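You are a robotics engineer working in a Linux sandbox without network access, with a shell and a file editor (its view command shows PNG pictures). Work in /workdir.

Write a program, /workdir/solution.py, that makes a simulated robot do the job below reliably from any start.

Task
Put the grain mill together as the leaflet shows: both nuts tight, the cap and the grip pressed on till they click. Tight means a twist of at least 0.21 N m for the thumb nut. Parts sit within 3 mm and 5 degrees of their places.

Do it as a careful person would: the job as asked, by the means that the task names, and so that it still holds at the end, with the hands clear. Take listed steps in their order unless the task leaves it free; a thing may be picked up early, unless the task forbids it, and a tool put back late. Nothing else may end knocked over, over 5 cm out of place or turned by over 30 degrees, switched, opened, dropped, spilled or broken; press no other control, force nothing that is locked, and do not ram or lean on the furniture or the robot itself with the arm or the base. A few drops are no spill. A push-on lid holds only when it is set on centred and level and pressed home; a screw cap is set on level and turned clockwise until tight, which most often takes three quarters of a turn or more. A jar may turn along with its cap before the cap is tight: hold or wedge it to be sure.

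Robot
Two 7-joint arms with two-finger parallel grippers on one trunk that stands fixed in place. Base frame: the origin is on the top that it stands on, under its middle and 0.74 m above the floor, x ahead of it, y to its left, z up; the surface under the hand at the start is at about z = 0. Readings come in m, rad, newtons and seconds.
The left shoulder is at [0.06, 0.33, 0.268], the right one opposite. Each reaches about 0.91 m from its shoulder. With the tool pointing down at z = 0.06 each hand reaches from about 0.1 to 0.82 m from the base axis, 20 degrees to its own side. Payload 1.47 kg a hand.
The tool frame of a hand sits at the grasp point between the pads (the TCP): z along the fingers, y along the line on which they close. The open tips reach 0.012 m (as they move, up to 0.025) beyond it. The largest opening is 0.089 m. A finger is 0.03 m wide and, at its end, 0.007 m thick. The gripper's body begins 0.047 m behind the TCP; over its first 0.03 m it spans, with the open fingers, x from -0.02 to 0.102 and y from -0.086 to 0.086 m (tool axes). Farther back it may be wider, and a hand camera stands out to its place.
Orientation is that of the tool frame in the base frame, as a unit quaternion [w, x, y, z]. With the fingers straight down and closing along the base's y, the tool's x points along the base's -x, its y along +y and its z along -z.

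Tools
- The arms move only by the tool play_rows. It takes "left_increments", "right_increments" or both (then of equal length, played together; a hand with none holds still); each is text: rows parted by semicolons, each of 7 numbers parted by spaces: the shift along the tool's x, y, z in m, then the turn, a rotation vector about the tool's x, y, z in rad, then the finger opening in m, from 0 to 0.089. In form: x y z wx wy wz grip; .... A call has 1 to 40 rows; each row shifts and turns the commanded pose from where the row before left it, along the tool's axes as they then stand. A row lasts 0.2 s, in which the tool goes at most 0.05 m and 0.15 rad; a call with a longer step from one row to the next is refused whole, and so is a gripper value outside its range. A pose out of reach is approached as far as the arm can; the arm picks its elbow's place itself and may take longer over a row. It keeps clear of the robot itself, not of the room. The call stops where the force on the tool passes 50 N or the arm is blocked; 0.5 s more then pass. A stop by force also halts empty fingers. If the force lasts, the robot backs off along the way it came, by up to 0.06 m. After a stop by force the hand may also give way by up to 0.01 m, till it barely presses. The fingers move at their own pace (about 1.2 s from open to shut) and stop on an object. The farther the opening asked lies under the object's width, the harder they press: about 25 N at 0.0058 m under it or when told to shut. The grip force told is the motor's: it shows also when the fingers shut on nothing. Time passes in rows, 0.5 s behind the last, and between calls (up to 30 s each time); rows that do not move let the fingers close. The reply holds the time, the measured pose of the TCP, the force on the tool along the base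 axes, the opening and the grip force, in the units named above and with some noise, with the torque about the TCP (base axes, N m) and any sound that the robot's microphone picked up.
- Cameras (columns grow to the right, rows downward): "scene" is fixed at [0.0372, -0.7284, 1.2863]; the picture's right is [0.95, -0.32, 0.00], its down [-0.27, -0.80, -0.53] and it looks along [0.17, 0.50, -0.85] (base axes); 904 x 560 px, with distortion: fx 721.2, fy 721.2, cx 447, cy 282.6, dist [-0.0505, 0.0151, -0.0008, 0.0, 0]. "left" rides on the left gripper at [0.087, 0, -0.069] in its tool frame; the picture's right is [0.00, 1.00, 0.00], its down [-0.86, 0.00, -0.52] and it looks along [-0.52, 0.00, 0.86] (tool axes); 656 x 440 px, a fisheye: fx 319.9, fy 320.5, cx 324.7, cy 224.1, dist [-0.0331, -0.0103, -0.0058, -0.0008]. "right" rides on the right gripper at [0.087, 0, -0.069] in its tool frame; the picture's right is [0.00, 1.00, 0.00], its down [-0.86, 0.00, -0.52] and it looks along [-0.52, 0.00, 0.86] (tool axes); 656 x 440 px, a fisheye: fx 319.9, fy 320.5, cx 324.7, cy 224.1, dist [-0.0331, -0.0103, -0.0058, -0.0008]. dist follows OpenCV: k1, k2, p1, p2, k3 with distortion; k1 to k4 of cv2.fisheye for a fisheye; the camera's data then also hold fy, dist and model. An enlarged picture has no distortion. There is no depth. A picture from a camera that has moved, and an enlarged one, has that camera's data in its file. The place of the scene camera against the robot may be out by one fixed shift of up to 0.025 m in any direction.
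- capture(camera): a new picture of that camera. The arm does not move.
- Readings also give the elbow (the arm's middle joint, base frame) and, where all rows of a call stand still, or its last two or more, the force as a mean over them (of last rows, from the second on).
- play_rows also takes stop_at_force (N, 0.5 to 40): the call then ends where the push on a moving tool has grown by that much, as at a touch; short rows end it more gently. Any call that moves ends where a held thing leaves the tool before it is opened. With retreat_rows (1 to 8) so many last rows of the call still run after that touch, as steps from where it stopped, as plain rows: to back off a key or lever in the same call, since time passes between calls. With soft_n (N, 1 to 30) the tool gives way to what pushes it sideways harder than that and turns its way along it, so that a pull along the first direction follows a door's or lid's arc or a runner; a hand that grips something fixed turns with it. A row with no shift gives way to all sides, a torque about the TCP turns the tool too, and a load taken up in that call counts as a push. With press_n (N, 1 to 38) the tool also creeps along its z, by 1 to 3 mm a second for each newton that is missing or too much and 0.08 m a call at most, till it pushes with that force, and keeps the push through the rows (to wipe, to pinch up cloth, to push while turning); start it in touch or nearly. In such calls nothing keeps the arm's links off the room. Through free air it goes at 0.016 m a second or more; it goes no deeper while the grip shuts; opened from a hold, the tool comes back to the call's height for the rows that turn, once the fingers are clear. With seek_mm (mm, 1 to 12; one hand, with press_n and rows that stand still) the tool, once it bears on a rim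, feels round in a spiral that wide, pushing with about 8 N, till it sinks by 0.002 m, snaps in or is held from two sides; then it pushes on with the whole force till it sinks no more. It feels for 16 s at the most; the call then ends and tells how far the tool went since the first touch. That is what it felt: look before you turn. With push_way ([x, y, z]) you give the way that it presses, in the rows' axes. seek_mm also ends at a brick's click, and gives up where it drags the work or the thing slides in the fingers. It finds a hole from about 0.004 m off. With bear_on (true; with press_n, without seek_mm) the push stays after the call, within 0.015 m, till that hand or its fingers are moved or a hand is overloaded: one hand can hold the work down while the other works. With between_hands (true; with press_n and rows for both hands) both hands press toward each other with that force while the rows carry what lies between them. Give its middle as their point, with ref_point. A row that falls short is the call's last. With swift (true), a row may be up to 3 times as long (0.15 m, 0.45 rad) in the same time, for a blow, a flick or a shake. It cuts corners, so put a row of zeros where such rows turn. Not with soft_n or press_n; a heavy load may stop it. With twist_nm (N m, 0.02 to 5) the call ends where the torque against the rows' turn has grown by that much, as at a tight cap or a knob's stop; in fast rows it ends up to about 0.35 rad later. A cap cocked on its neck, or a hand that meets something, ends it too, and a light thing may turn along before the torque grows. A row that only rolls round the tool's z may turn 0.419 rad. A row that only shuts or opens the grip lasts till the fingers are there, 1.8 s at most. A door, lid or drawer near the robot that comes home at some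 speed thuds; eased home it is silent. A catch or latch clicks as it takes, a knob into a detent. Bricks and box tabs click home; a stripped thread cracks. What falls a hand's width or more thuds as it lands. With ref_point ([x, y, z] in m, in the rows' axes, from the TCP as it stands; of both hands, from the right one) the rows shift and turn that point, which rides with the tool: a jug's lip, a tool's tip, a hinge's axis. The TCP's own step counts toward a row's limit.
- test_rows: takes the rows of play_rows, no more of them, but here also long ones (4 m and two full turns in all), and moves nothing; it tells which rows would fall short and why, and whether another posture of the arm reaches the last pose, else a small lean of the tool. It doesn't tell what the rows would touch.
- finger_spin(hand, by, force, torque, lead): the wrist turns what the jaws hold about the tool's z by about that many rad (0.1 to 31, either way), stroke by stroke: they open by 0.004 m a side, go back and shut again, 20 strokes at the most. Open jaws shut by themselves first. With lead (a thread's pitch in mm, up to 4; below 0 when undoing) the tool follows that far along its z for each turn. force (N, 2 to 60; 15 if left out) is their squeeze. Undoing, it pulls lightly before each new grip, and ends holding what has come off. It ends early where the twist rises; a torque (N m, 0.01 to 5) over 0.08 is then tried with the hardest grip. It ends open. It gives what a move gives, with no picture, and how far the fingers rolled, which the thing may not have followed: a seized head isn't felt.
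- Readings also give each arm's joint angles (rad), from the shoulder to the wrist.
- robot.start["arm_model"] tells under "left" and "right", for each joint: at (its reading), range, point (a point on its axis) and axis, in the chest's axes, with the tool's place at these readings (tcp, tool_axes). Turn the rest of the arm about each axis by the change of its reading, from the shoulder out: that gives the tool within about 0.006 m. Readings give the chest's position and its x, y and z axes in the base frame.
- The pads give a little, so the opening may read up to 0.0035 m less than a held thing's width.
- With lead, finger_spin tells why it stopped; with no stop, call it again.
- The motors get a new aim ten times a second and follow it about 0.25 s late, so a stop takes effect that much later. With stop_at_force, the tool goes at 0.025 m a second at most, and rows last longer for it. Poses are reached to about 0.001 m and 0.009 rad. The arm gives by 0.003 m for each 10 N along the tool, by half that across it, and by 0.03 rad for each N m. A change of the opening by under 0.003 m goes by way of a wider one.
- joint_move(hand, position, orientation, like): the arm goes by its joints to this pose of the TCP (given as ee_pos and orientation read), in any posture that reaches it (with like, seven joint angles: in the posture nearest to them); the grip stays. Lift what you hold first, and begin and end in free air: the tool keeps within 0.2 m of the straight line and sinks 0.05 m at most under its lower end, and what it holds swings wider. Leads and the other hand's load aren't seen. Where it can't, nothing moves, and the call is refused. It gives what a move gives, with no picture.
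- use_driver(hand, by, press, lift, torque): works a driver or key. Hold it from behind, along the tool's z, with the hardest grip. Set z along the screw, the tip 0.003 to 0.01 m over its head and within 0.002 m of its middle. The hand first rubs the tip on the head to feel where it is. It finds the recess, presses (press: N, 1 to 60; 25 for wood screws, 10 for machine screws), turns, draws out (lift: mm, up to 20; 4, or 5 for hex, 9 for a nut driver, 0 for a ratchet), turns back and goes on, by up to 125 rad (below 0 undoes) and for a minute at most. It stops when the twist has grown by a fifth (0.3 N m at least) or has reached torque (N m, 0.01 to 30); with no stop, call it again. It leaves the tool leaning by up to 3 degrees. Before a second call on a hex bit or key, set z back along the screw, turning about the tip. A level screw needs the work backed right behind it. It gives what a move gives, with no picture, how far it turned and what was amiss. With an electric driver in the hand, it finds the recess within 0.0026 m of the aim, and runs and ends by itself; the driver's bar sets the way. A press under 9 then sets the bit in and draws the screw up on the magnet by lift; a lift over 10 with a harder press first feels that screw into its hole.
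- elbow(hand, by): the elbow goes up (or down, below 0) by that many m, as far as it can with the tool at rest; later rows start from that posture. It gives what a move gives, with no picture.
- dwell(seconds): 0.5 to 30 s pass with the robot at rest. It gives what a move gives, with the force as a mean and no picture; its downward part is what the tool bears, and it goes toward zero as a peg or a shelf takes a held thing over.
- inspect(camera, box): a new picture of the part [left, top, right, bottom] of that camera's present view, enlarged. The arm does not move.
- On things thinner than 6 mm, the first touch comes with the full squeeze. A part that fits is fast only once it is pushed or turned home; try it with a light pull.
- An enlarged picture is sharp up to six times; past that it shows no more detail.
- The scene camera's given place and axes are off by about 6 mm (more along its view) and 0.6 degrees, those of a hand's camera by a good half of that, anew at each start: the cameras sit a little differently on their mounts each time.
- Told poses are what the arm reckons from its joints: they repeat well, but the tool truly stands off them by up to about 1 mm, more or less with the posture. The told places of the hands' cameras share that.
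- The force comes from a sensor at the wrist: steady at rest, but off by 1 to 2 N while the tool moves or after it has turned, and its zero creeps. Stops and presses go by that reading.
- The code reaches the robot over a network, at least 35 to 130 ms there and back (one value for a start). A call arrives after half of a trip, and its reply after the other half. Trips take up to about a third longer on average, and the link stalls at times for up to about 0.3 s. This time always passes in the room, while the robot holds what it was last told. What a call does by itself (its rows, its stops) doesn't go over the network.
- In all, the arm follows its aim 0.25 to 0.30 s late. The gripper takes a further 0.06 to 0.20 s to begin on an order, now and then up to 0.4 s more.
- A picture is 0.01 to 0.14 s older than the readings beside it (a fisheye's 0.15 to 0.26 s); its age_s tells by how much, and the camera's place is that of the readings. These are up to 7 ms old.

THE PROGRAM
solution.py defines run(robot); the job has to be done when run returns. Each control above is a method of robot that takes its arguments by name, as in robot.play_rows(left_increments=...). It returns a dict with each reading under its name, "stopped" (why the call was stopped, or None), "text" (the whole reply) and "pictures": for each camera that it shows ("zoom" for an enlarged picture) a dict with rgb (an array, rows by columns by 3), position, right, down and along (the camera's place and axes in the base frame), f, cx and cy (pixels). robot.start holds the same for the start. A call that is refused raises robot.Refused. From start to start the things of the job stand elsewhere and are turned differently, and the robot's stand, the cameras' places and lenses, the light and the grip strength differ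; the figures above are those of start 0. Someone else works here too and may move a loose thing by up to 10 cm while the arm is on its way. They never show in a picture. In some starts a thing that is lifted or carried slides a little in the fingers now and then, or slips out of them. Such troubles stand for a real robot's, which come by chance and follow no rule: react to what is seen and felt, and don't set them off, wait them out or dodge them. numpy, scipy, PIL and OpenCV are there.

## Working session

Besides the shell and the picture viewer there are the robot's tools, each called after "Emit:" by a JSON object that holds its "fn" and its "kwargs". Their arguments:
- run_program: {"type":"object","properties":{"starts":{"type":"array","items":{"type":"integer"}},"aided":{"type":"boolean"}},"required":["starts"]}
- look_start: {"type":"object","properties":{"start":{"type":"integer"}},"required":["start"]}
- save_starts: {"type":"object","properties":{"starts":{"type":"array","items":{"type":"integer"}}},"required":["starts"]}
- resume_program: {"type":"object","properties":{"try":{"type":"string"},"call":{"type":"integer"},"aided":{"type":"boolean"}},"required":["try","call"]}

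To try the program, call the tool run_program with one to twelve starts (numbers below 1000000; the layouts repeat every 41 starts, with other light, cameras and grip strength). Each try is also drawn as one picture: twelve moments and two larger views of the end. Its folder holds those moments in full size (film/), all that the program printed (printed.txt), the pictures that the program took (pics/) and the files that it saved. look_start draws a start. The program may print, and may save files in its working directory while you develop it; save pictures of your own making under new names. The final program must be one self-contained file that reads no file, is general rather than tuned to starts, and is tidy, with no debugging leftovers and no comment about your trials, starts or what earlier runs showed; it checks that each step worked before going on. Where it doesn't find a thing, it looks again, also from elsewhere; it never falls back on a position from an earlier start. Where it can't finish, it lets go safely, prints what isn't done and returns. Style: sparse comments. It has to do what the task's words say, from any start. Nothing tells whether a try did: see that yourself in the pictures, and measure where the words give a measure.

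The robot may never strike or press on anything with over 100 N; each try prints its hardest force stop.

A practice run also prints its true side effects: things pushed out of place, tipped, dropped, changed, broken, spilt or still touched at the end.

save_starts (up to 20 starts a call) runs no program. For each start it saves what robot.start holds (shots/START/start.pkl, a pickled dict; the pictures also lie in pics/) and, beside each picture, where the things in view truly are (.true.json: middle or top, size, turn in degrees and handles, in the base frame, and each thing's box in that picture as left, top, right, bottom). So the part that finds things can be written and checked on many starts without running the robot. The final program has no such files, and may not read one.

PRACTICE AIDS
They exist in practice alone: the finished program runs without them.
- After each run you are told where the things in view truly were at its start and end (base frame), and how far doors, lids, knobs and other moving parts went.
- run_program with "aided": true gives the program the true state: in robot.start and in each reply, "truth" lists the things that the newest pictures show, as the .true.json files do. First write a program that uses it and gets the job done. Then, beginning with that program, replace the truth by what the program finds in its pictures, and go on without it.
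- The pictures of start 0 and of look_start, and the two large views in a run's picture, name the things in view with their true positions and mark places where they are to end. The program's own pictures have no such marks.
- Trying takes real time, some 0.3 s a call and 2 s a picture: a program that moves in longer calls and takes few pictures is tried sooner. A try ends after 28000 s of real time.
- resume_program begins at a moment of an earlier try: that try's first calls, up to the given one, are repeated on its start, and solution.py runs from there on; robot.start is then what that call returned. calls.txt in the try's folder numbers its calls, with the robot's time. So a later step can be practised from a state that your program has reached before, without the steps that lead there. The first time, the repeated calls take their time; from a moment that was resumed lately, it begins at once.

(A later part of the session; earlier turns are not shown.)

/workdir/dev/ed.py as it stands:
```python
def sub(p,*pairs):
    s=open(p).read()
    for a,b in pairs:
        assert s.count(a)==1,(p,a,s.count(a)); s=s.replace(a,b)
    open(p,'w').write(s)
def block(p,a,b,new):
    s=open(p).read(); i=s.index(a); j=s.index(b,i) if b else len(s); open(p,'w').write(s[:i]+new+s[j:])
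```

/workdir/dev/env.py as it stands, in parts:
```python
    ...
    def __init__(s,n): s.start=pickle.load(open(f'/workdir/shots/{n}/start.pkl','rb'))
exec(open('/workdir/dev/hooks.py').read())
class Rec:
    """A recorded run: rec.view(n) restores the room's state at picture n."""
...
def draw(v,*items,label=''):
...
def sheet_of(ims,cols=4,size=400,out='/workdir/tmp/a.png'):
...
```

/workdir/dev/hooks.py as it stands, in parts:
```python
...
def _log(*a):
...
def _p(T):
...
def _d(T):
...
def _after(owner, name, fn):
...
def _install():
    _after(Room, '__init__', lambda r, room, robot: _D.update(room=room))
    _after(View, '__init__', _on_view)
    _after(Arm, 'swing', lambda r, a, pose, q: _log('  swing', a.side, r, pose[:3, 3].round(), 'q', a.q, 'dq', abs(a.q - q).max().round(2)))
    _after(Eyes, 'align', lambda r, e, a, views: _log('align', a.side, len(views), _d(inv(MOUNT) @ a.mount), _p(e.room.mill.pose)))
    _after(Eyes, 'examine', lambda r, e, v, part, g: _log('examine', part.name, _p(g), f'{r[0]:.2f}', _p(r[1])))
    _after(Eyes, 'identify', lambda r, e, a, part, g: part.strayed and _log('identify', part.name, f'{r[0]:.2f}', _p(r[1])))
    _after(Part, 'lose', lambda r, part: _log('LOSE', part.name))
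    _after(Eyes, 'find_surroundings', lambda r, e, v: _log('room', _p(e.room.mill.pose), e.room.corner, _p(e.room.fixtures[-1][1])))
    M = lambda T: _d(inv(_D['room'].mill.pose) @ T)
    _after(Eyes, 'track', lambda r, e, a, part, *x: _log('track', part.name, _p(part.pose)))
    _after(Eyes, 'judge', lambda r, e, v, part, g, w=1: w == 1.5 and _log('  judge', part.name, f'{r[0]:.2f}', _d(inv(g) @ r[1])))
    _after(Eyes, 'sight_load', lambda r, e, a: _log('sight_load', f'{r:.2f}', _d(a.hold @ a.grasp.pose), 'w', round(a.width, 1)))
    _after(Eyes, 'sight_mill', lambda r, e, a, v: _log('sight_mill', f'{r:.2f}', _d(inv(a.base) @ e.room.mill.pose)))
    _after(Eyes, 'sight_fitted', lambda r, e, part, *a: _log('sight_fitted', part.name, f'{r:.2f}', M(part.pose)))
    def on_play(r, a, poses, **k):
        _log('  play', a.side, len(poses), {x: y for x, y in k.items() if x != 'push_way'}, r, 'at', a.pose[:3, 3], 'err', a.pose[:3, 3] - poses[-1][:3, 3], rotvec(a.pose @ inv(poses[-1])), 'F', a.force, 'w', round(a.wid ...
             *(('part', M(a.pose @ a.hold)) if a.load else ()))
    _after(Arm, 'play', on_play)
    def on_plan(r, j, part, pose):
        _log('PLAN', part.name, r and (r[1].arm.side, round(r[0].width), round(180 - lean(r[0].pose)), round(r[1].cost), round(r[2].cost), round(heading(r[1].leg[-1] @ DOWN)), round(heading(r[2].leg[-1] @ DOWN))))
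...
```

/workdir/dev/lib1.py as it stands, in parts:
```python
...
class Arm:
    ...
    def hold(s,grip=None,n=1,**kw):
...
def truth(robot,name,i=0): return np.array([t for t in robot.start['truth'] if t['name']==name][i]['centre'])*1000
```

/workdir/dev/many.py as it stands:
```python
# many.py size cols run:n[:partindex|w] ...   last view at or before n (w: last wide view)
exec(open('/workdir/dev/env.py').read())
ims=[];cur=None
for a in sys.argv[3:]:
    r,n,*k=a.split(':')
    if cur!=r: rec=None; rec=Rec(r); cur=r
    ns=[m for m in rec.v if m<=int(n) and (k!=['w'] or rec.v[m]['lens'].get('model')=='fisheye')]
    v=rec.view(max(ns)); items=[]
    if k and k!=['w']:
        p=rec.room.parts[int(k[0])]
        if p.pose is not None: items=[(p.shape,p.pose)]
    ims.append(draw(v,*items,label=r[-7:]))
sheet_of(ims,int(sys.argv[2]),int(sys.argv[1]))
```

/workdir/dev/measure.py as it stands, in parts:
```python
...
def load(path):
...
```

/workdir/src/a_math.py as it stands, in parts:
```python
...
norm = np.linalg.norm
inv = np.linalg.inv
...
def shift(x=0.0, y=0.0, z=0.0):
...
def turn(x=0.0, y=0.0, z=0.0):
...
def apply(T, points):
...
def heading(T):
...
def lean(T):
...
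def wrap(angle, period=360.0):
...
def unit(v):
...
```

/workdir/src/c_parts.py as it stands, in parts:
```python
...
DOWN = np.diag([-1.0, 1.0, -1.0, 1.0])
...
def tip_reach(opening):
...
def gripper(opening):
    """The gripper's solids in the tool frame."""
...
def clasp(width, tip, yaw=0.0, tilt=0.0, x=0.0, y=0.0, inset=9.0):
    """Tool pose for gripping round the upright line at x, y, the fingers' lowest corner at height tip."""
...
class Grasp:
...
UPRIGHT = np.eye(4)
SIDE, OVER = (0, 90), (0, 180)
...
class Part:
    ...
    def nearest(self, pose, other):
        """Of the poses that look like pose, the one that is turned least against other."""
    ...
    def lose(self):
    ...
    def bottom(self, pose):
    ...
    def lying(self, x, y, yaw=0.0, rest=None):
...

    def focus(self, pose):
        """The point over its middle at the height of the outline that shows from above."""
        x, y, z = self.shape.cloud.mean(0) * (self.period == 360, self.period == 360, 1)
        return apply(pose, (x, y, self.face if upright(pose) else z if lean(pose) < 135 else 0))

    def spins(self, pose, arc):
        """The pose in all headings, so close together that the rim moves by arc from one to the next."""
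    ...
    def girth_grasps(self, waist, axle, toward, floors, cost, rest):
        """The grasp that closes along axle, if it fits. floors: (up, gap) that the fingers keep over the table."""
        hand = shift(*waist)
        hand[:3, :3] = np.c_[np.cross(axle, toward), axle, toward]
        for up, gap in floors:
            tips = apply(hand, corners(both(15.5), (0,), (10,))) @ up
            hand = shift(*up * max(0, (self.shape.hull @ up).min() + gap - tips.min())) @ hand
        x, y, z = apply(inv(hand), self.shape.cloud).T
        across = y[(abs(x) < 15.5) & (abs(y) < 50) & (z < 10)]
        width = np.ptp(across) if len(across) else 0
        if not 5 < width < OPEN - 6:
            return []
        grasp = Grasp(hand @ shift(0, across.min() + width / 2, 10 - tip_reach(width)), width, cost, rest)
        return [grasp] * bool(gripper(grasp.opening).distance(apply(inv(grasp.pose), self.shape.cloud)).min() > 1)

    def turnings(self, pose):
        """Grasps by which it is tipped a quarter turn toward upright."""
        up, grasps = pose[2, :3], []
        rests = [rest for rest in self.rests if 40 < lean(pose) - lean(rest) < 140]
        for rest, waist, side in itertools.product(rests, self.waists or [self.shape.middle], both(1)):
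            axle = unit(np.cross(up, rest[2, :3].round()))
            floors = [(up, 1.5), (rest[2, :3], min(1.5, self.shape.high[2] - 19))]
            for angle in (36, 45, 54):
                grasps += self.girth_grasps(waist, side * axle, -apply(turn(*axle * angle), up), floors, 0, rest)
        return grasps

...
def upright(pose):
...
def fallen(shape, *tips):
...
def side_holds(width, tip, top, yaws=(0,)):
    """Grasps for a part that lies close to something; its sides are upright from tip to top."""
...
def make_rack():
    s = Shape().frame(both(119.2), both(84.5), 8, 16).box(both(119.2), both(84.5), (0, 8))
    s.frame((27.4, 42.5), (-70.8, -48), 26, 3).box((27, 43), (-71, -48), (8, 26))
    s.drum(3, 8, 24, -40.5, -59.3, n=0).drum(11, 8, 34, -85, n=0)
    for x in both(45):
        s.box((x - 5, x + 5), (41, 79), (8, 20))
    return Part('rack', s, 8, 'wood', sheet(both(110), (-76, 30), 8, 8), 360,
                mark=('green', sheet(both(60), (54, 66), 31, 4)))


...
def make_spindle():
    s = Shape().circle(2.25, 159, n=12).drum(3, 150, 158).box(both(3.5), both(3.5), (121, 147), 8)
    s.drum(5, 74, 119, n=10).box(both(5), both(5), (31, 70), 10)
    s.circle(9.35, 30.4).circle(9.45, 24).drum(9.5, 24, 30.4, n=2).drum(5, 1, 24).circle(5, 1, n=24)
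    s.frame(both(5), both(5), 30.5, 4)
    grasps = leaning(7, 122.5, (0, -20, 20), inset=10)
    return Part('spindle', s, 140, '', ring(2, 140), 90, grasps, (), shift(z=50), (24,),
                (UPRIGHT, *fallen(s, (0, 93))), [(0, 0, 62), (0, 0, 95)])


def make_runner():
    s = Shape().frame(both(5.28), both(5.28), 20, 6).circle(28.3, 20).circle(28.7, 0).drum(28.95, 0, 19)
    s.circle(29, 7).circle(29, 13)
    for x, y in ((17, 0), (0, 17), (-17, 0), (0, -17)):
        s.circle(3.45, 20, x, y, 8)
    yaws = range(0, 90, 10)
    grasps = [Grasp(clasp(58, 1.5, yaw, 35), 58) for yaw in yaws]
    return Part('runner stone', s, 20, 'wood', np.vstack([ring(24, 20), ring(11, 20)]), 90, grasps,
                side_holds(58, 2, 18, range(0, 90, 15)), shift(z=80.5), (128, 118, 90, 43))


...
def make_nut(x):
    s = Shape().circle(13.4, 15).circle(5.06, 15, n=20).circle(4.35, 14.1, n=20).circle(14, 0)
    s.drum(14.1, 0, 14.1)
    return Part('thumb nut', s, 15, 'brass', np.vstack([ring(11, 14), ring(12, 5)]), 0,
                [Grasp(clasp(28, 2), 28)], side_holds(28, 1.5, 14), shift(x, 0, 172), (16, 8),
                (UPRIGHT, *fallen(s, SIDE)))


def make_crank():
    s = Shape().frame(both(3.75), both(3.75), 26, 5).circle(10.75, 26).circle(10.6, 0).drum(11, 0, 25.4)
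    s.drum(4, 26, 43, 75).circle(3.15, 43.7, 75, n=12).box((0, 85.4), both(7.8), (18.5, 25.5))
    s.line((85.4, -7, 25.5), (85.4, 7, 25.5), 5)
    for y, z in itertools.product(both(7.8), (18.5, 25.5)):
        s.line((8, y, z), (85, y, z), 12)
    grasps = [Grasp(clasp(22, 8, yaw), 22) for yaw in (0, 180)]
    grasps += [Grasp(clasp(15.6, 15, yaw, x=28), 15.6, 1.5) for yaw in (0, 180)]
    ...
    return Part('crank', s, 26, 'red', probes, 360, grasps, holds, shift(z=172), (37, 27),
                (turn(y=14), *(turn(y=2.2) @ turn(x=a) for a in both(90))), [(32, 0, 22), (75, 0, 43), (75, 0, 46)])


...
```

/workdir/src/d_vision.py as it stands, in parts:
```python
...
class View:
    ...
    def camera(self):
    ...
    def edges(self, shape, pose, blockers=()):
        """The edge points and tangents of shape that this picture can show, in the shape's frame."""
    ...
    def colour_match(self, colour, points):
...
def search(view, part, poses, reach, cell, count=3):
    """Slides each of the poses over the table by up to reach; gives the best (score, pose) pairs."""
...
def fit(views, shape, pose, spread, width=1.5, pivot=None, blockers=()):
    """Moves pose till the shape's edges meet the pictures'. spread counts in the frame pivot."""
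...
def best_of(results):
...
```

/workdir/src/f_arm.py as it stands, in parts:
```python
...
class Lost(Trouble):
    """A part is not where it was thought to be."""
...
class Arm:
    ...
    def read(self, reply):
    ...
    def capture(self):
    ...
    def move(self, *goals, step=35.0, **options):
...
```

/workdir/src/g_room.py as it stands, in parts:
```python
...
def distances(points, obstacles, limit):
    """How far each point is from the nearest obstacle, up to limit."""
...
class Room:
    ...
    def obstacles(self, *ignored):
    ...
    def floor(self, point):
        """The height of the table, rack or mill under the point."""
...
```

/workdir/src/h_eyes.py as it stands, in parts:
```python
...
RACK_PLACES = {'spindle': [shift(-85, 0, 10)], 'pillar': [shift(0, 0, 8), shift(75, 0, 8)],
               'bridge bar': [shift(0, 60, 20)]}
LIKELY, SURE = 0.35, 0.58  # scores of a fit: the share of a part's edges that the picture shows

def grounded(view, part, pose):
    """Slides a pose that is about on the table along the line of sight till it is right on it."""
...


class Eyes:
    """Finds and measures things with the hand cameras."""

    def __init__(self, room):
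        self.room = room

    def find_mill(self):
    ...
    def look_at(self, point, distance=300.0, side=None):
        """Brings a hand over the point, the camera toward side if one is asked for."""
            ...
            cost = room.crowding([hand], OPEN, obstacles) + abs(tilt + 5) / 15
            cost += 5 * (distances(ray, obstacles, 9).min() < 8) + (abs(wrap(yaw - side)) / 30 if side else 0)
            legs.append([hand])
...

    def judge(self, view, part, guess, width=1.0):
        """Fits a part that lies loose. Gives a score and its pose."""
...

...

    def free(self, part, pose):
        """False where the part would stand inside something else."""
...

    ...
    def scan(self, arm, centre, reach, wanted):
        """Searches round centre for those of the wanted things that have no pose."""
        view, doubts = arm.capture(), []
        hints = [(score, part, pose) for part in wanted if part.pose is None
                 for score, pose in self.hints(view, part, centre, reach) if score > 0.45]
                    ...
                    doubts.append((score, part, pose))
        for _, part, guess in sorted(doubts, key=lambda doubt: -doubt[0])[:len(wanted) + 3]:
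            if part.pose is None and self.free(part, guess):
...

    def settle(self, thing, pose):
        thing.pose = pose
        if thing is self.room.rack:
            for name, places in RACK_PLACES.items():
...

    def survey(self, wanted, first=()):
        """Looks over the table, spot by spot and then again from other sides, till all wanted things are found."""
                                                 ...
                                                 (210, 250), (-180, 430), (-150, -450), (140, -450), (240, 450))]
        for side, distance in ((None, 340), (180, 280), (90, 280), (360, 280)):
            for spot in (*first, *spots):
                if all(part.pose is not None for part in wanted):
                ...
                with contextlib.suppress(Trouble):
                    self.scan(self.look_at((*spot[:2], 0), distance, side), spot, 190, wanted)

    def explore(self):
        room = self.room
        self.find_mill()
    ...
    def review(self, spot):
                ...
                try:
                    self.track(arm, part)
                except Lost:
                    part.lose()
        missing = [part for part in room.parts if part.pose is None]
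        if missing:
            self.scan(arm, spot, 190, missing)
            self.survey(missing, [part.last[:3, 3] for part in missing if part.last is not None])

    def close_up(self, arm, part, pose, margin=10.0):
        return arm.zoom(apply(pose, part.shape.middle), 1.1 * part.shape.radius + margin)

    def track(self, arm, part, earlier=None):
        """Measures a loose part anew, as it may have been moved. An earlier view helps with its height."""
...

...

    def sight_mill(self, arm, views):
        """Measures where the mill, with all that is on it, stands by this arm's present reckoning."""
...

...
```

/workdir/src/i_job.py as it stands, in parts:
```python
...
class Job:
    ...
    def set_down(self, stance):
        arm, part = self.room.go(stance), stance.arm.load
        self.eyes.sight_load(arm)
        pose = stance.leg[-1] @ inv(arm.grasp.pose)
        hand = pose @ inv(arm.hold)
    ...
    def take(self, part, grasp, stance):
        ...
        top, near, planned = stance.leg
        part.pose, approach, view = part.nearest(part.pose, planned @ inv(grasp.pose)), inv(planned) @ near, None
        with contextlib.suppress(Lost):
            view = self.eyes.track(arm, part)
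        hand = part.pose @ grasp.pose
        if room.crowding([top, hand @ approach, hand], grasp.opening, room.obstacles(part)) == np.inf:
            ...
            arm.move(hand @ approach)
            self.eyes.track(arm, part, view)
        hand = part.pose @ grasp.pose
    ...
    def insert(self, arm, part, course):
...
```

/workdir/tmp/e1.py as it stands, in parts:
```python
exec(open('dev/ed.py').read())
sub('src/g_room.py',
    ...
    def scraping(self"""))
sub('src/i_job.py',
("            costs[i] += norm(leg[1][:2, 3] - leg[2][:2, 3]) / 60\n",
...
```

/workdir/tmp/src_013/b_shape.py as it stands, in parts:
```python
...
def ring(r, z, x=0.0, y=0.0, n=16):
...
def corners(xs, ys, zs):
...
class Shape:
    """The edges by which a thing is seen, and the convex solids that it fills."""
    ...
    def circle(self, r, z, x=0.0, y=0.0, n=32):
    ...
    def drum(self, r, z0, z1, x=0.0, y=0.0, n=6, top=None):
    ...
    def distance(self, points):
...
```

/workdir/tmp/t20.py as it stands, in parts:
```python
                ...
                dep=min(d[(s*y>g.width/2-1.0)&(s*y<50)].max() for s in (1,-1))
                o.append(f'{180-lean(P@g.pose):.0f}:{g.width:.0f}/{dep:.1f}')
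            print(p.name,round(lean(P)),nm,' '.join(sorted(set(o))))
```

View /workdir/tmp/a.png

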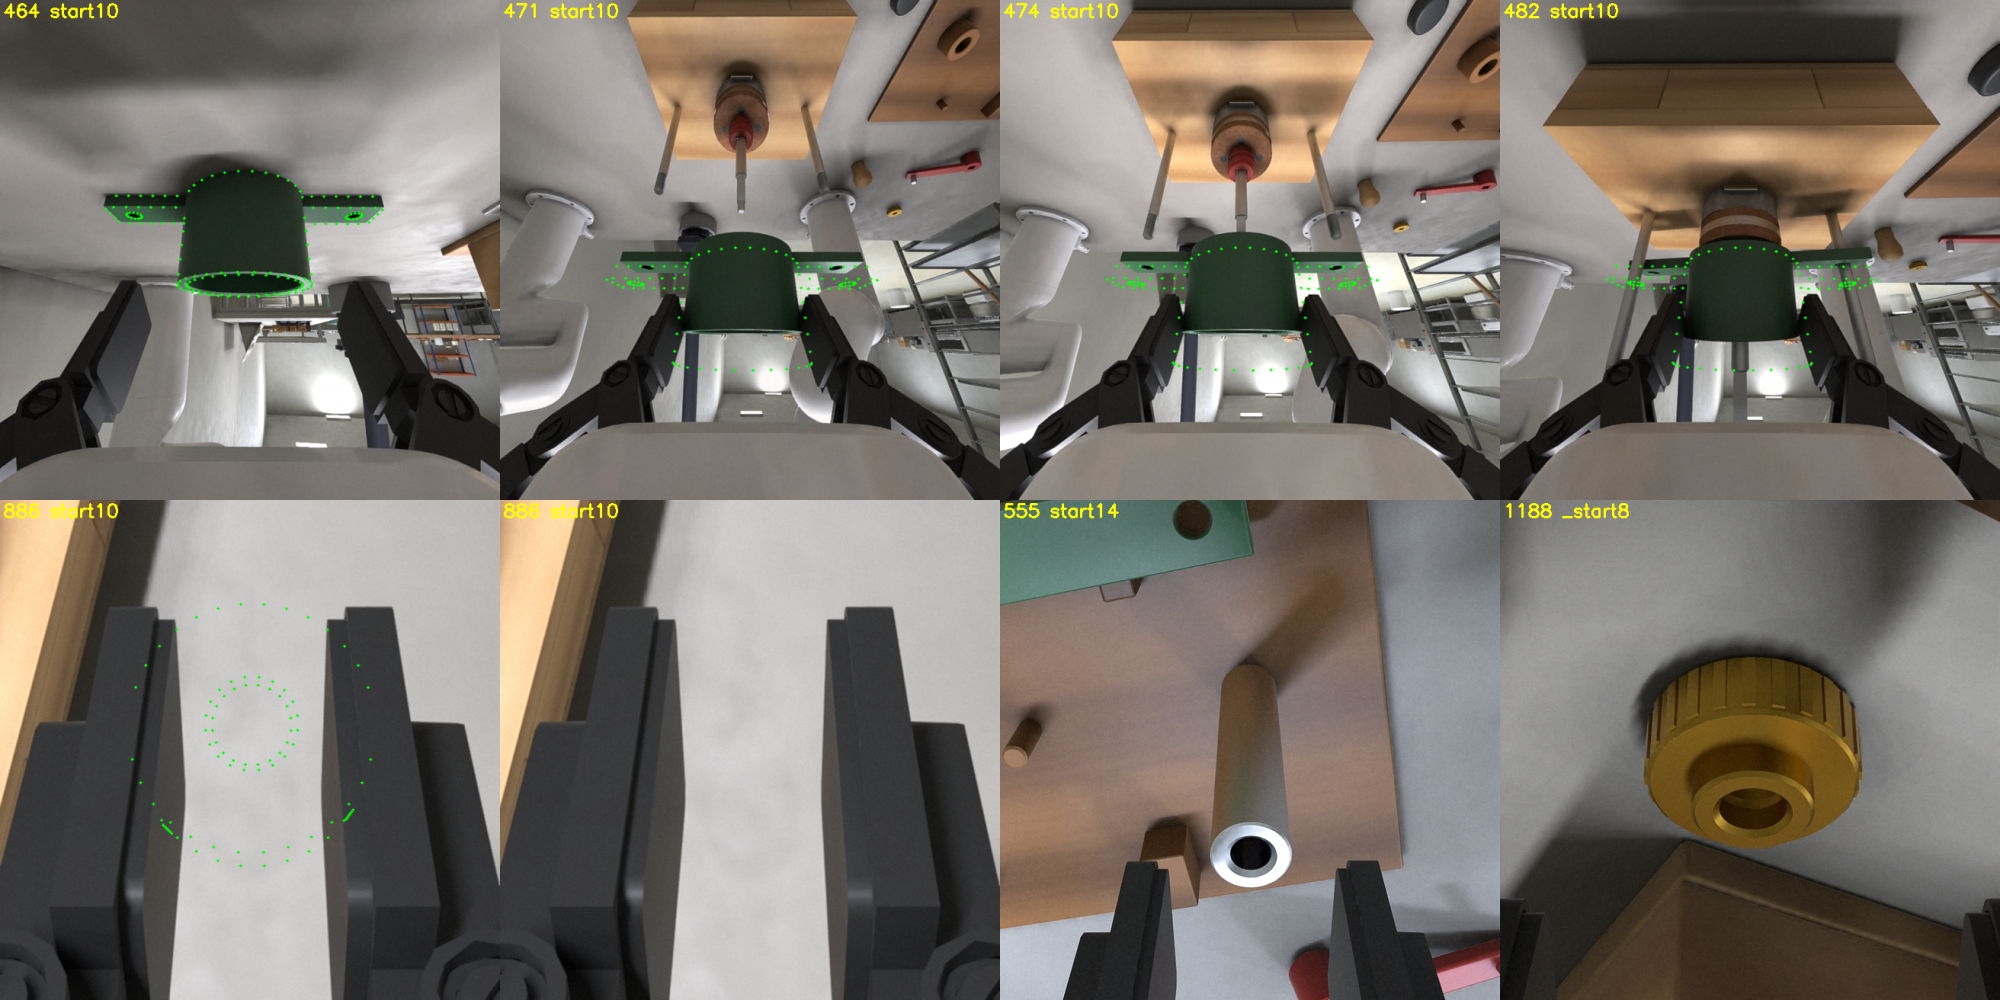

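```bash
cd /workdir && grep -h "track thumb" runs/019_start8/log.txt | head -4; grep "track thumb" runs/016_start1/log.txt; grep -A3 "===== thumb" runs/016_start1/log.txt | head -3; grep -n "sight_fitted thumb" runs/016_start1/log.txt; python - <<'EOF'
import sys
sys.path.insert(0,'/workdir/tmp'); from tr import truth
for s in (0,8): print([(t['name'],t['size'],t['tilt']) for t in truth(s) if t['name'] in('thumb nut','crank')])
EOF
cat tmp/o1.txt tmp/o2.txt
```

```text
[101 165s] track thumb nut (340.63 -97.00 0.00 h0.0 l0.0)
[304 542s] track thumb nut (338.46 -97.73 0.00 h0.0 l0.0)
[364 619s] track thumb nut (339.75 -94.99 0.00 h-0.0 l0.0)
[635 1003s] track thumb nut (338.75 -97.20 0.00 h0.0 l0.0)
[456 811s] track thumb nut (399.70 -83.58 0.26 h-135.0 l0.0)
[458 814s] track thumb nut (399.55 -83.93 0.56 h-135.0 l0.0)
[571 998s] track thumb nut (335.63 -105.66 0.33 h105.0 l0.0)
[573 1000s] track thumb nut (336.88 -106.86 0.74 h105.0 l0.0)
[453 803s] ===== thumb nut
[453 803s] PLAN thumb nut ('right', 28, 0, 2, 5, -135, -90)
[454 811s]   swing right True [399. -83. 286.] q [ 0.64 -0.2  -0.    2.09 -0.    1.25 -0.15] dq 0.01
617:[565 984s] sight_fitted thumb nut 0.77 [-72.16   0.11 173.27] [-0.67 -0.53 -0.  ]
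721:[665 1157s] sight_fitted thumb nut 0.86 [ 71.57   0.41 172.44] [  -1.09   -0.77 -150.  ]
[('crank', [0.097, 0.022, 0.044], 14), ('thumb nut', [0.028, 0.028, 0.015], 0), ('thumb nut', [0.028, 0.028, 0.015], 0)]
[('crank', [0.097, 0.022, 0.044], 14), ('thumb nut', [0.028, 0.028, 0.015], 0), ('thumb nut', [0.028, 0.028, 0.015], 0)]
```

```bash
cd /workdir && python dev/many.py 450 4 016_start1:456:11 016_start1:458:11 016_start1:463:11 016_start1:562:11 019_start10:877:11 019_start10:879:11 019_start8:1186:11 019_start8:1188:11; ps aux | grep t8 | head -3
```

```text
agent     6190  0.0  0.0   4320  2616 ?        S    04:42   0:00 grep t8
```

View /workdir/tmp/a.png

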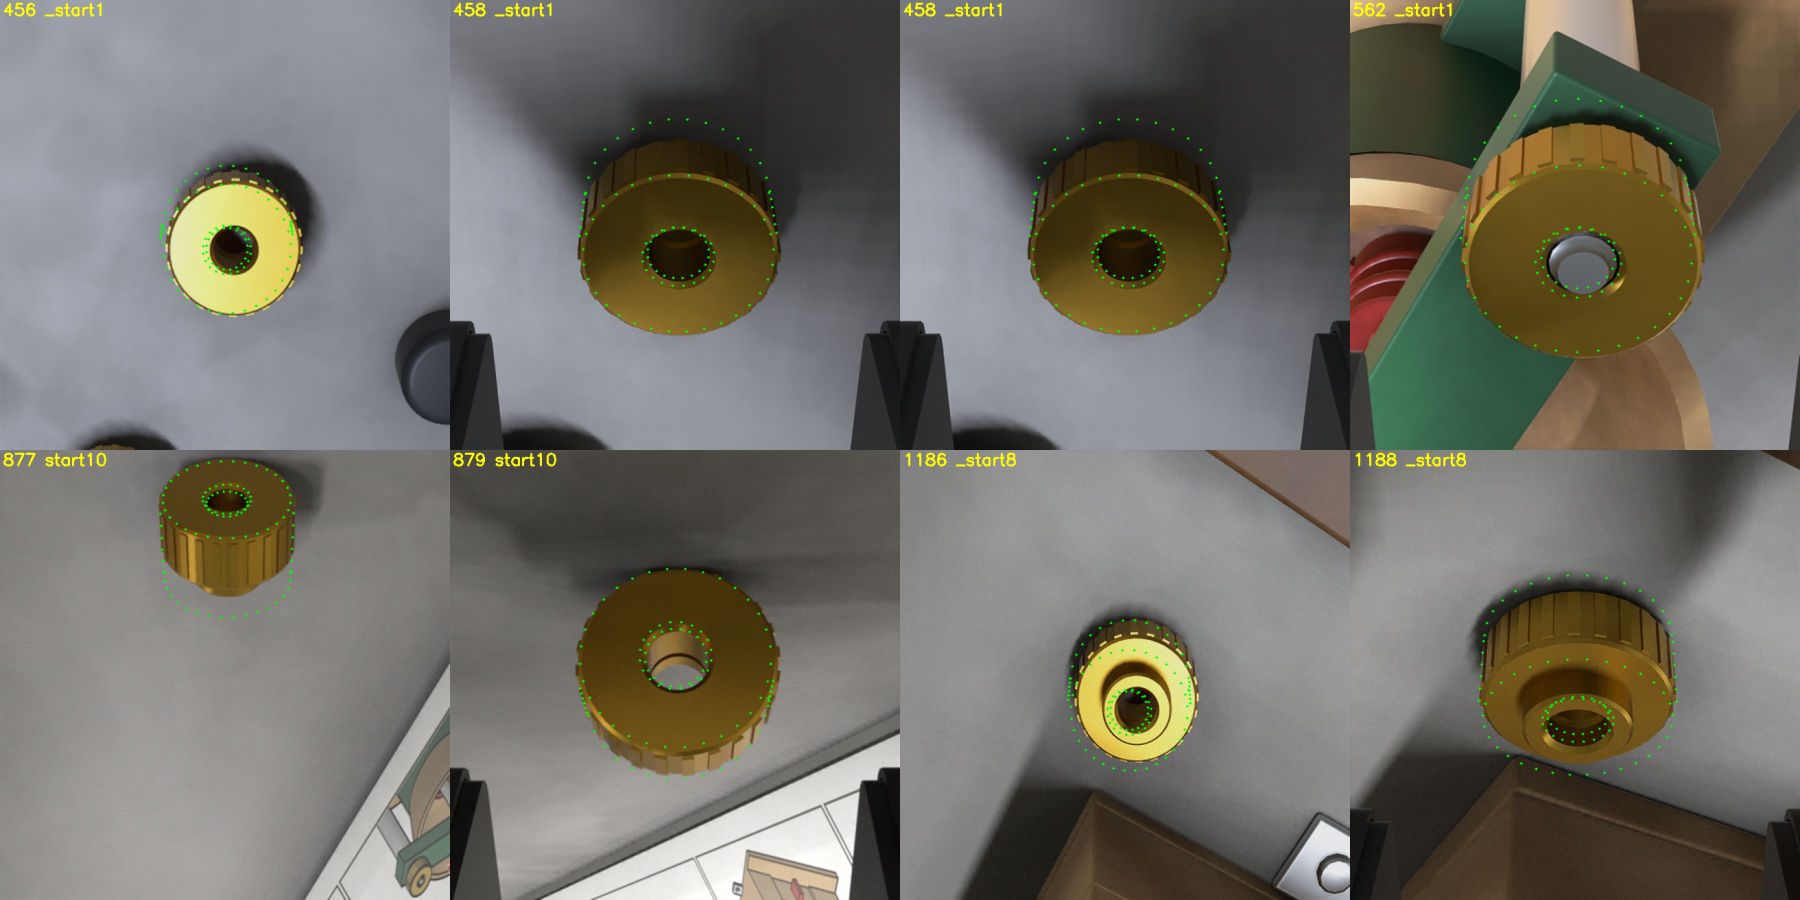

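```bash
cd /workdir && cat > tmp/e2.py <<'EOF'
exec(open('dev/ed.py').read())
sub('src/c_parts.py',
("""    s = Shape().circle(13.4, 15).circle(5.06, 15, n=20).circle(4.35, 14.1, n=20).circle(14, 0)
    s.drum(14.1, 0, 14.1)
    return Part('thumb nut', s, 15, 'brass', np.vstack([ring(11, 14), ring(12, 5)]), 0,
                [Grasp(clasp(28, 2), 28)], side_holds(28, 1.5, 14), shift(x, 0, 172), (16, 8),
                (UPRIGHT, *fallen(s, SIDE)))
""","""    s = Shape().circle(13.4, 15).circle(5.06, 15, n=20).circle(4.35, 14.1, n=20).circle(13.8, 5.2)
    s.drum(14.1, 5.2, 14.1).drum(7.5, 0, 5.2, n=3).circle(7.1, 0, n=24).circle(5.06, 0, n=20)
    return Part('thumb nut', s, 15, 'brass', np.vstack([ring(11, 14), ring(12, 7)]), 0,
                [Grasp(clasp(28, 2), 28)], side_holds(28, 1.5, 14), shift(x, 0, 172), (16, 8),
                (UPRIGHT, *fallen(s, SIDE, OVER)))
"""),
("""np.vstack([ring(24, 20), ring(11, 20)]), 90, grasps,
                side_holds(58, 2, 18, range(0, 90, 15)), shift(z=80.5), (128, 118, 90, 43))""",
"""np.vstack([ring(24, 18), ring(11, 18)]), 90, grasps,
                side_holds(58, 2, 18, range(0, 90, 15)), shift(z=80.5), (128, 118, 90, 43),
                (UPRIGHT, *fallen(s, SIDE)))"""),
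("[(0, 0, 62), (0, 0, 95)])","[(0, 0, 62), (0, 0, 54), (0, 0, 130)])"),
("    s.drum(3, 8, 24, -40.5, -59.3, n=0).drum(11, 8, 34, -85, n=0)\n",
 "    for x, y, r, top in ((-40.5, -59.3, 3, 24), (0, 0, 3.5, 24), (75, 0, 3.5, 24), (-85, 0, 11, 34)):\n        s.drum(r, 8, top, x, y, n=0)\n"),
("""        grasp = Grasp(hand @ shift(0, across.min() + width / 2, 10 - tip_reach(width)), width, cost, rest)
        return [grasp] * bool(gripper(grasp.opening).distance(apply(inv(grasp.pose), self.shape.cloud)).min() > 1)
""","""        pads = [corners(range(-15, 16), (y,), range(10)) for y in (across.min(), across.max())]
        contacts = [pad[self.shape.distance(apply(hand, pad)) < 0.3] for pad in pads]
        bite = min(np.minimum(15.5 - abs(c[:, 0]), 10 - c[:, 2]).max(initial=0) for c in contacts)
        hand = hand @ shift(0, across.min() + width / 2, 10 - tip_reach(width))
        grasp = Grasp(hand, width, cost + 2 * max(0, 6 - bite), rest)
        gap = gripper(grasp.opening).distance(apply(inv(hand), self.shape.cloud)).min()
        return [grasp] * bool(gap > 1 and bite >= 3)
"""),
("[(32, 0, 22), (75, 0, 43), (75, 0, 46)])","[(32, 0, 22), *((75, 0, z) for z in (39, 41, 43))])"),
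)
EOF
python tmp/e2.py; sed -i 's/{dep:.1f}/{g.cost:.0f}/' tmp/t20.py; python tmp/t20.py | grep turn; python - <<'EOF'
import glob,re,collections,numpy as np
S=collections.defaultdict(list)
for f in glob.glob('/workdir/runs/01[369]_*/log.txt'):
    for l in open(f):
        if '=====' in l: part=l.split('=====')[1].strip(); k=0
        m=re.search(r'sight_load (\S+)',l)
        if m:
            k+=1
            if k<3: S[part].append(float(m[1]))
for p,v in S.items(): print(p,len(v),np.sort(v)[:6],np.median(v))
EOF
```

```text
crank 90 turn 36:8/6 45:8/1 45:8/4 45:8/6 54:8/1 54:8/2 54:8/6
crank 90 turn 45:8/1 45:8/4 45:8/6 54:8/1 54:8/2 54:8/6
bearing bush 90 turn 36:21/0 45:21/0 54:21/0
bearing bush 180 turn 
bed stone 90 turn 36:58/0 45:58/0 54:58/0
bed stone 180 turn 36:58/0 45:58/0 54:58/0
spindle 93 turn 36:10/0 36:7/4 45:10/0 45:7/4 54:10/0 54:7/3
feed worm 90 turn 36:23/0 45:23/0 54:23/0
pillar 90 turn 36:18/0 45:18/0 54:18/0
thumb nut 90 turn 36:28/0 45:28/0 54:28/0
thumb nut 180 turn 36:28/4 45:28/4 54:28/2
spindle cap 90 turn 36:21/2 45:21/0 54:21/0
spindle cap 180 turn 36:21/0 45:21/0 54:21/0
crank grip 84 turn 36:28/1 45:28/5
meal drawer 49 [0.51 0.55 0.62 0.63 0.63 0.67] 0.79
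bearing bush 30 [0.67 0.77 0.78 0.84 0.87 0.88] 0.9
bed stone 31 [0.59 0.64 0.83 0.87 0.88 0.89] 0.93
spindle 29 [0.57 0.66 0.68 0.8  0.8  0.83] 0.86
runner stone 24 [0.77 0.81 0.81 0.81 0.82 0.82] 0.84
feed worm 27 [0.63 0.84 0.84 0.85 0.85 0.85] 0.91
stone case 24 [0.31 0.32 0.65 0.73 0.75 0.77] 0.88
grain hopper 26 [0.45 0.5  0.57 0.58 0.59 0.61] 0.83
pillar 47 [0.63 0.77 0.83 0.83 0.83 0.83] 0.89
bridge bar 33 [0.74 0.76 0.8  0.8  0.8  0.8 ] 0.85
thumb nut 53 [0.13 0.61 0.63 0.64 0.64 0.64] 0.79
crank 24 [0.4  0.41 0.6  0.64 0.66 0.67] 0.7
spindle cap 28 [0.66 0.69 0.7  0.71 0.73 0.73] 0.745
crank grip 23 [0.33 0.33 0.57 0.64 0.65 0.66] 0.7
```

```bash
cd /workdir && cat > tmp/e3.py <<'EOF'
exec(open('dev/ed.py').read())
sub('src/c_parts.py',
("min(1.5, self.shape.high[2] - 19))]","1.5 if upright(rest) and self.shape.high[2] > 19 else -4.3)]"),
("""    def focus(self, pose):""","""    def flat(self, pose):
        \"\"\"Of the ways in which it can lie, the one that is nearest to pose.\"\"\"
        pairs = itertools.product([pose @ t for t in self.turns], self.rests)
        pose, rest = max(pairs, key=lambda pair: pair[0][2, :3] @ pair[1][2, :3])
        return self.lying(0, 0, heading(pose @ inv(rest)), rest)

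    def focus(self, pose):"""))
p='src/h_eyes.py'
block(p,"def grounded(","class Eyes","")
sub(p,("        self.room = room\n","        self.room, self.maybes = room, []\n"))
block(p,"    def judge(","    def free(",'''    def judge(self, views, part, guess, width=1.0, propped=False):
        """Fits a loose part that lies flat or is propped up by something. Gives a score and its pose."""
        tip = 1.0 if part.name in RACK_PLACES else 0.1
        spread = (3, 3, 3, 3, 3, 9) if propped else (3, 3, 0.4, tip, tip, 9)
        pivot = guess if lean(guess) < 5 else shift(*part.focus(guess))
        score, pose = fit(views, part.shape, guess, spread, width, pivot, self.room.obstacles(part))
        for weight, (colour, points) in [(0.6, (part.colour, part.probes))] + [(0.5, part.mark)] * bool(part.mark):
            score *= 1 - weight + weight * max(view.colour_match(colour, apply(pose, points)) for view in views)
        return score, pose

    def examine(self, view, part, guess):
        """The best pose of the part near the guess, in any heading."""
        cell = float(np.clip(part.shape.radius / 45, 0.4, 1.2))
        poses = [pose for _, pose in search(view, part, part.spins(guess, 4 * cell), 10, cell)]
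        poses += [pose @ turn(z=180) for pose in poses if part.period == 360 and lean(pose) < 5]
        return best_of([self.judge([view], part, pose, 2.5 * cell) for pose in poses])

    def grounded(self, view, part, pose, point):
        """Shifts the pose to where the part is seen at point and lies on what is under it."""
        middle, ray = apply(pose, part.shape.middle), view.camera[:3, 3] - point
        height = self.room.floor(point) + middle[2] - part.bottom(pose)
        return shift(*point + ray * (height - point[2]) / ray[2] - middle) @ pose

    def readings(self, view, part, guess):
        """Fits near the guess; for a part that has strayed, in each of the ways in which it can lie."""
        rests, middle = part.rests * (part.strayed and part.shape.radius < 60), apply(guess, part.shape.middle)
        guesses = [guess, *(self.grounded(view, part, rest, middle) for rest in rests)]
        return [self.examine(view, part, pose) for pose in guesses]

    def likeliest(self, views, part, results):
        """A fit counts for more if it rests on more edges."""
        def evidence(result):
            return (result[0] - LIKELY) * sum(len(view.edges(part.shape, result[1])[0]) for view in views) ** 0.5
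        return max(results, key=evidence)

    def identify(self, arm, part, guess):
        view = self.close_up(arm, part, guess, 18)
        return self.likeliest([view], part, self.readings(view, part, guess))

    def triangulate(self, views, part, pose):
        """Fits a pose from the first view to all of them, at any height and slope if it does not lie flat."""
        middle = apply(pose, part.shape.middle)
        flat = self.grounded(views[0], part, part.flat(pose), middle)
        results = [self.judge(views, part, start, 1.5) for start in (flat, pose)]
        crowded = distances(apply(flat, part.shape.cloud), self.room.obstacles(part), 15).min() < 12
        if crowded and best_of(results)[0] < SURE + 0.1:
            ray = unit(views[0].camera[:3, 3] - middle)
            axle = unit(np.cross(ray, pose[:3, np.argmax(part.shape.high - part.shape.low)]))
            for far, pitch in itertools.product(range(-8, 29, 4), range(-20, 21, 5)):
                start = shift(*middle + far * ray) @ turn(*pitch * axle) @ shift(*-middle) @ pose
                if -5 < part.bottom(start) < self.room.floor(middle) + 16:
                    score, propped = self.judge(views, part, start, 2, True)
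                    results.append((score - 0.05, propped))
        return best_of(results)

    def verify(self, part, guess):
        """Looks from close by, and from three sides if the part has strayed. Gives a score and its pose."""
        distance = 200 + part.shape.radius / 2
        arm = self.look_at(apply(guess, part.shape.middle), distance)
        views = [self.close_up(arm, part, guess, 18)]
        results, side = self.readings(views[0], part, guess), heading(arm.pose @ DOWN)
        score, pose = self.likeliest(views, part, results)
        if not part.strayed or score < LIKELY:
            return score, pose
        for further in (120, 240):
            arm = self.look_at(apply(pose, part.shape.middle), distance, side + further)
            views.append(self.close_up(arm, part, pose, 25))
        results = [self.triangulate(views, part, pose) for score, pose in results if score > LIKELY]
        return self.likeliest(views, part, results)

''')
block(p,"        for _, part, guess in sorted(doubts","    def settle(",'''        for _, part, guess in sorted(doubts, key=lambda doubt: -doubt[0])[:len(wanted) + 4]:
            checked = any(other is part and norm(part.focus(pose) - part.focus(guess)) < 12
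                          for _, other, pose in self.maybes[known:])
            if part.pose is None and self.free(part, guess) and not checked:
                with contextlib.suppress(Trouble):
                    score, pose = self.verify(part, guess)
                    self.maybes.append((score, part, pose))
                    self.accept(SURE if part.strayed else (LIKELY + SURE) / 2)

    def accept(self, least):
        for score, part, pose in sorted(self.maybes, key=lambda maybe: -maybe[0]):
            if score > least and part.pose is None and self.free(part, pose):
                self.settle(part, pose)

''')
sub(p,("        view, doubts = arm.capture(), []\n","        view, doubts, known = arm.capture(), [], len(self.maybes)\n"),
("        thing.pose = pose\n        if thing is","        thing.pose = shift(z=max(0, -thing.bottom(pose))) @ pose\n        if thing is"),
("(abs(wrap(yaw - side)) / 30 if side else 0)","(0 if side is None else abs(wrap(yaw - side)) / 30)"),
("""        for side, distance in ((None, 340), (180, 280), (90, 280), (360, 280)):
""","""        self.maybes = []
        for side, distance in ((None, 340), (180, 280), (90, 280), (0, 280)):
"""),
("""spot, 190, wanted)

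""","""spot, 190, wanted)
            self.accept((LIKELY + SURE) / 2)

"""),
("""                try:
                    self.track(arm, part)
                except Lost:
                    part.lose()
        missing = [part for part in room.parts if part.pose is None]
        if missing:
            self.scan(arm, spot, 190, missing)
            self.survey(missing, [part.last[:3, 3] for part in missing if part.last is not None])
""","""                try:
                    self.track(arm, part, SURE if part.strayed else LIKELY)
                except Lost:
                    part.lose()
        missing = [part for part in room.parts if part.pose is None]
        places = [part.last[:3, 3] for part in missing if part.last is not None]
        self.survey(missing, [spot, *(place for place in places if norm((place - spot)[:2]) > 80)])
"""))
block(p,"    def track(","    def sight_mill(",'''    def track(self, arm, part, least=LIKELY):
        """Measures a loose part anew, as it may have been moved."""
        view = self.close_up(arm, part, part.pose, 15)
        results = [self.judge([view], part, part.pose, 1.5)]
        if results[0][0] < SURE + 0.1:
            results += [self.judge([view], part, shift(*way) @ part.pose, 1.5) for way in ring(2.5, 0, n=6)]
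            results.append(self.examine(view, part, part.pose))
        score, pose = best_of(results)
        if score < least:
            raise Lost('it is no longer where it was')
        self.settle(part, part.nearest(pose, part.pose))

    def sight_load(self, arm, wide=True):
        """Measures how the part sits in the fingers: it may have slid down or swung round the pads."""
        part = arm.load
        view, pads = self.close_up(arm, part, arm.pose @ arm.hold), arm.pose @ shift(z=12)
        step = min(4.0, np.degrees(2.5 / norm(apply(arm.hold, part.shape.hull), axis=1).max()))

        def attempt(slide, swing):
            start = pads @ shift(*slide) @ turn(y=swing * step) @ shift(z=-12) @ arm.hold
            score, pose = fit([view], part.shape, start, (0.7, 0.3, 0.7, 0.3, 1.5, 1.0), 1.2, pads)
            return score - 0.03 * slide.any() - 0.015 * min(3, abs(swing)), pose

        drops = np.arange(0, 10, 3)[:, None] * -arm.pose[2, :3]
        score, pose = best_of([attempt(drop, swing) for drop in drops for swing in (0, -1, 1, -2, 2)])
        if wide and score < SURE:
            slides = corners(range(-18, 19, 3), (0,), range(0, 25, 3))
            better, slid = best_of([attempt(slide, swing) for slide in slides for swing in range(-4, 5, 2)])
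            score, pose = best_of([(score, pose), (better - 0.05, slid)])
        if score > LIKELY:
            arm.hold = inv(arm.pose) @ pose
        return score

''')
sub('src/i_job.py',
("""        part.pose, approach, view = part.nearest(part.pose, planned @ inv(grasp.pose)), inv(planned) @ near, None
        with contextlib.suppress(Lost):
            view = self.eyes.track(arm, part)
""","""        part.pose, approach = part.nearest(part.pose, planned @ inv(grasp.pose)), inv(planned) @ near
        with contextlib.suppress(Lost):
            self.eyes.track(arm, part)
"""),("self.eyes.track(arm, part, view)","self.eyes.track(arm, part)"),
("""            self.eyes.sight_load(arm)
            if attempt""","""            self.eyes.sight_load(arm, wide=False)
            if attempt"""),
("""            self.eyes.sight_load(arm)
            arm.move(shift(*aside)""","""            self.eyes.sight_load(arm, wide=False)
            arm.move(shift(*aside)"""),
)
sub('dev/hooks.py',("lambda r, e, v, part, g, w=1: w == 1.5","lambda r, e, v, part, g, w=1, *x: w == 1.5"),
("'sight_load', lambda r, e, a:","'sight_load', lambda r, e, a, **k:"),
("    _after(Part, 'lose'","    _after(Eyes, 'verify', lambda r, e, part, g: _log('VERIFY', part.name, f'{r[0]:.2f}', _p(r[1])))\n    _after(Eyes, 'triangulate', lambda r, e, v, part, g: _log('  triang', part.name, _p(g), f'{r[0]:.2f}', _p(r[1])))\n    _after(Part, 'lose'"))
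EOF
python tmp/e3.py; grep -n -E "sight_load 0\.([0-4]|5[0-7])" runs/01[69]_*/log.txt | cut -c1-150; cat tmp/t14.py; cat tmp/o1.txt tmp/o2.txt
```

```text
runs/016_start2/log.txt:68:[83 140s] sight_load 0.51 [-0.7  -0.06 -0.  ] [ 0.01  4.01 -0.01] w 21.6
runs/016_start2/log.txt:295:[298 541s] sight_load 0.57 [-0.22 -1.    0.42] [-1.28  0.66 -0.29] w 8.0
runs/016_start2/log.txt:781:[743 1385s] sight_load 0.33 [0. 0. 0.] [0. 0. 0.] w 27.6
runs/016_start2/log.txt:785:[746 1388s] sight_load 0.33 [0. 0. 0.] [0. 0. 0.] w 27.6
runs/016_start2/log.txt:788:[748 1393s] sight_load 0.35 [-0.77 -0.13 -0.27] [ 0.01  3.5  -0.  ] w 27.6
runs/016_start6/log.txt:130:[129 203s] sight_load 0.55 [ 0.59 -0.22  1.86] [-0.12 -0.26 -0.16] w 81.2
runs/016_start6/log.txt:132:[131 206s] sight_load 0.56 [ 0.54 -0.13  1.85] [-0.15 -0.32 -0.08] w 81.2
runs/019_start0/log.txt:532:[330 556s] sight_load 0.57 [ 0.66 -0.23  1.76] [-0.02 -1.31 -0.03] w 50.4
runs/019_start0/log.txt:2039:[1053 1960s] sight_load 0.57 [ 1.53 -0.05 -0.75] [-0.01 -2.59  0.34] w 27.9
runs/019_start10/log.txt:687:[471 770s] sight_load 0.31 [ 0. -0.  0.] [ 0. -0.  0.] w 76.2
runs/019_start10/log.txt:690:[474 772s] sight_load 0.32 [ 0. -0.  0.] [ 0. -0.  0.] w 76.2
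runs/019_start10/log.txt:693:[476 775s] sight_load 0.29 [ 0. -0.  0.] [ 0. -0.  0.] w 76.2
runs/019_start10/log.txt:698:[479 786s] sight_load 0.29 [ 0. -0.  0.] [ 0. -0.  0.] w 76.2
runs/019_start10/log.txt:702:[482 795s] sight_load 0.30 [ 0. -0.  0.] [ 0. -0.  0.] w 74.8
runs/019_start10/log.txt:1263:[886 1573s] sight_load 0.13 [0. 0. 0.] [ 0. -0. -0.] w 26.9
runs/019_start8/log.txt:2592:[1434 2389s] sight_load 0.41 [0.3  0.01 0.44] [0.07 0.2  0.8 ] w 21.6
runs/019_start8/log.txt:2595:[1437 2390s] sight_load 0.40 [0.3  0.06 0.46] [0.08 0.46 0.86] w 21.6
exec(open('/workdir/dev/env.py').read())
rec=Rec(sys.argv[1]); ims=[]
for n in map(int,sys.argv[2:]):
    v=rec.view(n); a=v.arm; h0=a.hold.copy()
    Eyes.close_up=lambda *x: v
    t=time.time(); s=rec.eyes.sight_load(a); print(n,a.load.name,round(s,2),_d(a.hold@inv(h0)),time.time()-t)
    ims.append(draw(v,(a.load.shape,a.pose@a.hold),(a.load.shape,a.pose@h0)))
sheet_of(ims,2,700)
0 tab 0 80.5|case[l w76 t20 3]|nut[l w28 t20 7]|nut[l w28 t40 8]|crank[r w16 t20 7] 108 [54]
1 clear crank grip[l w28 t0 1]|tab 6 4.5|crank[r w8 t22 12] 62 [58]
10 tab 9 80.5|nut[r w28 t40 6]|crank[r w16 t36 6]|grip[r w28 t40 8] 108 [55]
```

```bash
cd /workdir && cat > tmp/t14.py <<'EOF'
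exec(open('/workdir/dev/env.py').read())
ims=[]
for x in sys.argv[1:]:
    if '_' in x: rec=None; rec=Rec(x); continue
    n=int(x); v=rec.view(n); a=v.arm; h0=a.hold.copy()
    Eyes.close_up=lambda *x: v
    t=time.time(); s=rec.eyes.sight_load(a); print(n,a.load.name,round(s,2),_d(a.hold@inv(h0)),time.time()-t)
    ims.append(draw(v,(a.load.shape,a.pose@a.hold)))
sheet_of(ims,4,500)
EOF
python tmp/t14.py 016_start2 83 298 743 016_start6 129 019_start0 330 1053 019_start10 471 019_start8 1434
```

```text
83 spindle cap 0.47 [-4.66 -0.08 -0.56] [ 0.   -2.09  0.08] 15.390249729156494
298 grain hopper 0.57 [-0.22 -1.    0.42] [-1.28  0.66 -0.29] 12.290428638458252
743 crank grip 0.34 [0. 0. 0.] [0. 0. 0.] 17.436644792556763
129 meal drawer 0.55 [ 0.59 -0.22  1.86] [-0.12 -0.26 -0.16] 15.425136089324951
330 crank grip 0.57 [ 0.66 -0.23  1.76] [-0.02 -1.31 -0.03] 15.821790218353271
1053 crank grip 0.58 [1.17 0.03 0.07] [ 0.   -1.58 -0.07] 16.122938632965088
471 stone case 0.71 [ 1.03 -0.11 17.33] [0.07 1.97 0.05] 13.280460596084595
1434 crank 0.41 [0.3  0.01 0.44] [0.07 0.2  0.8 ] 14.214891910552979
```

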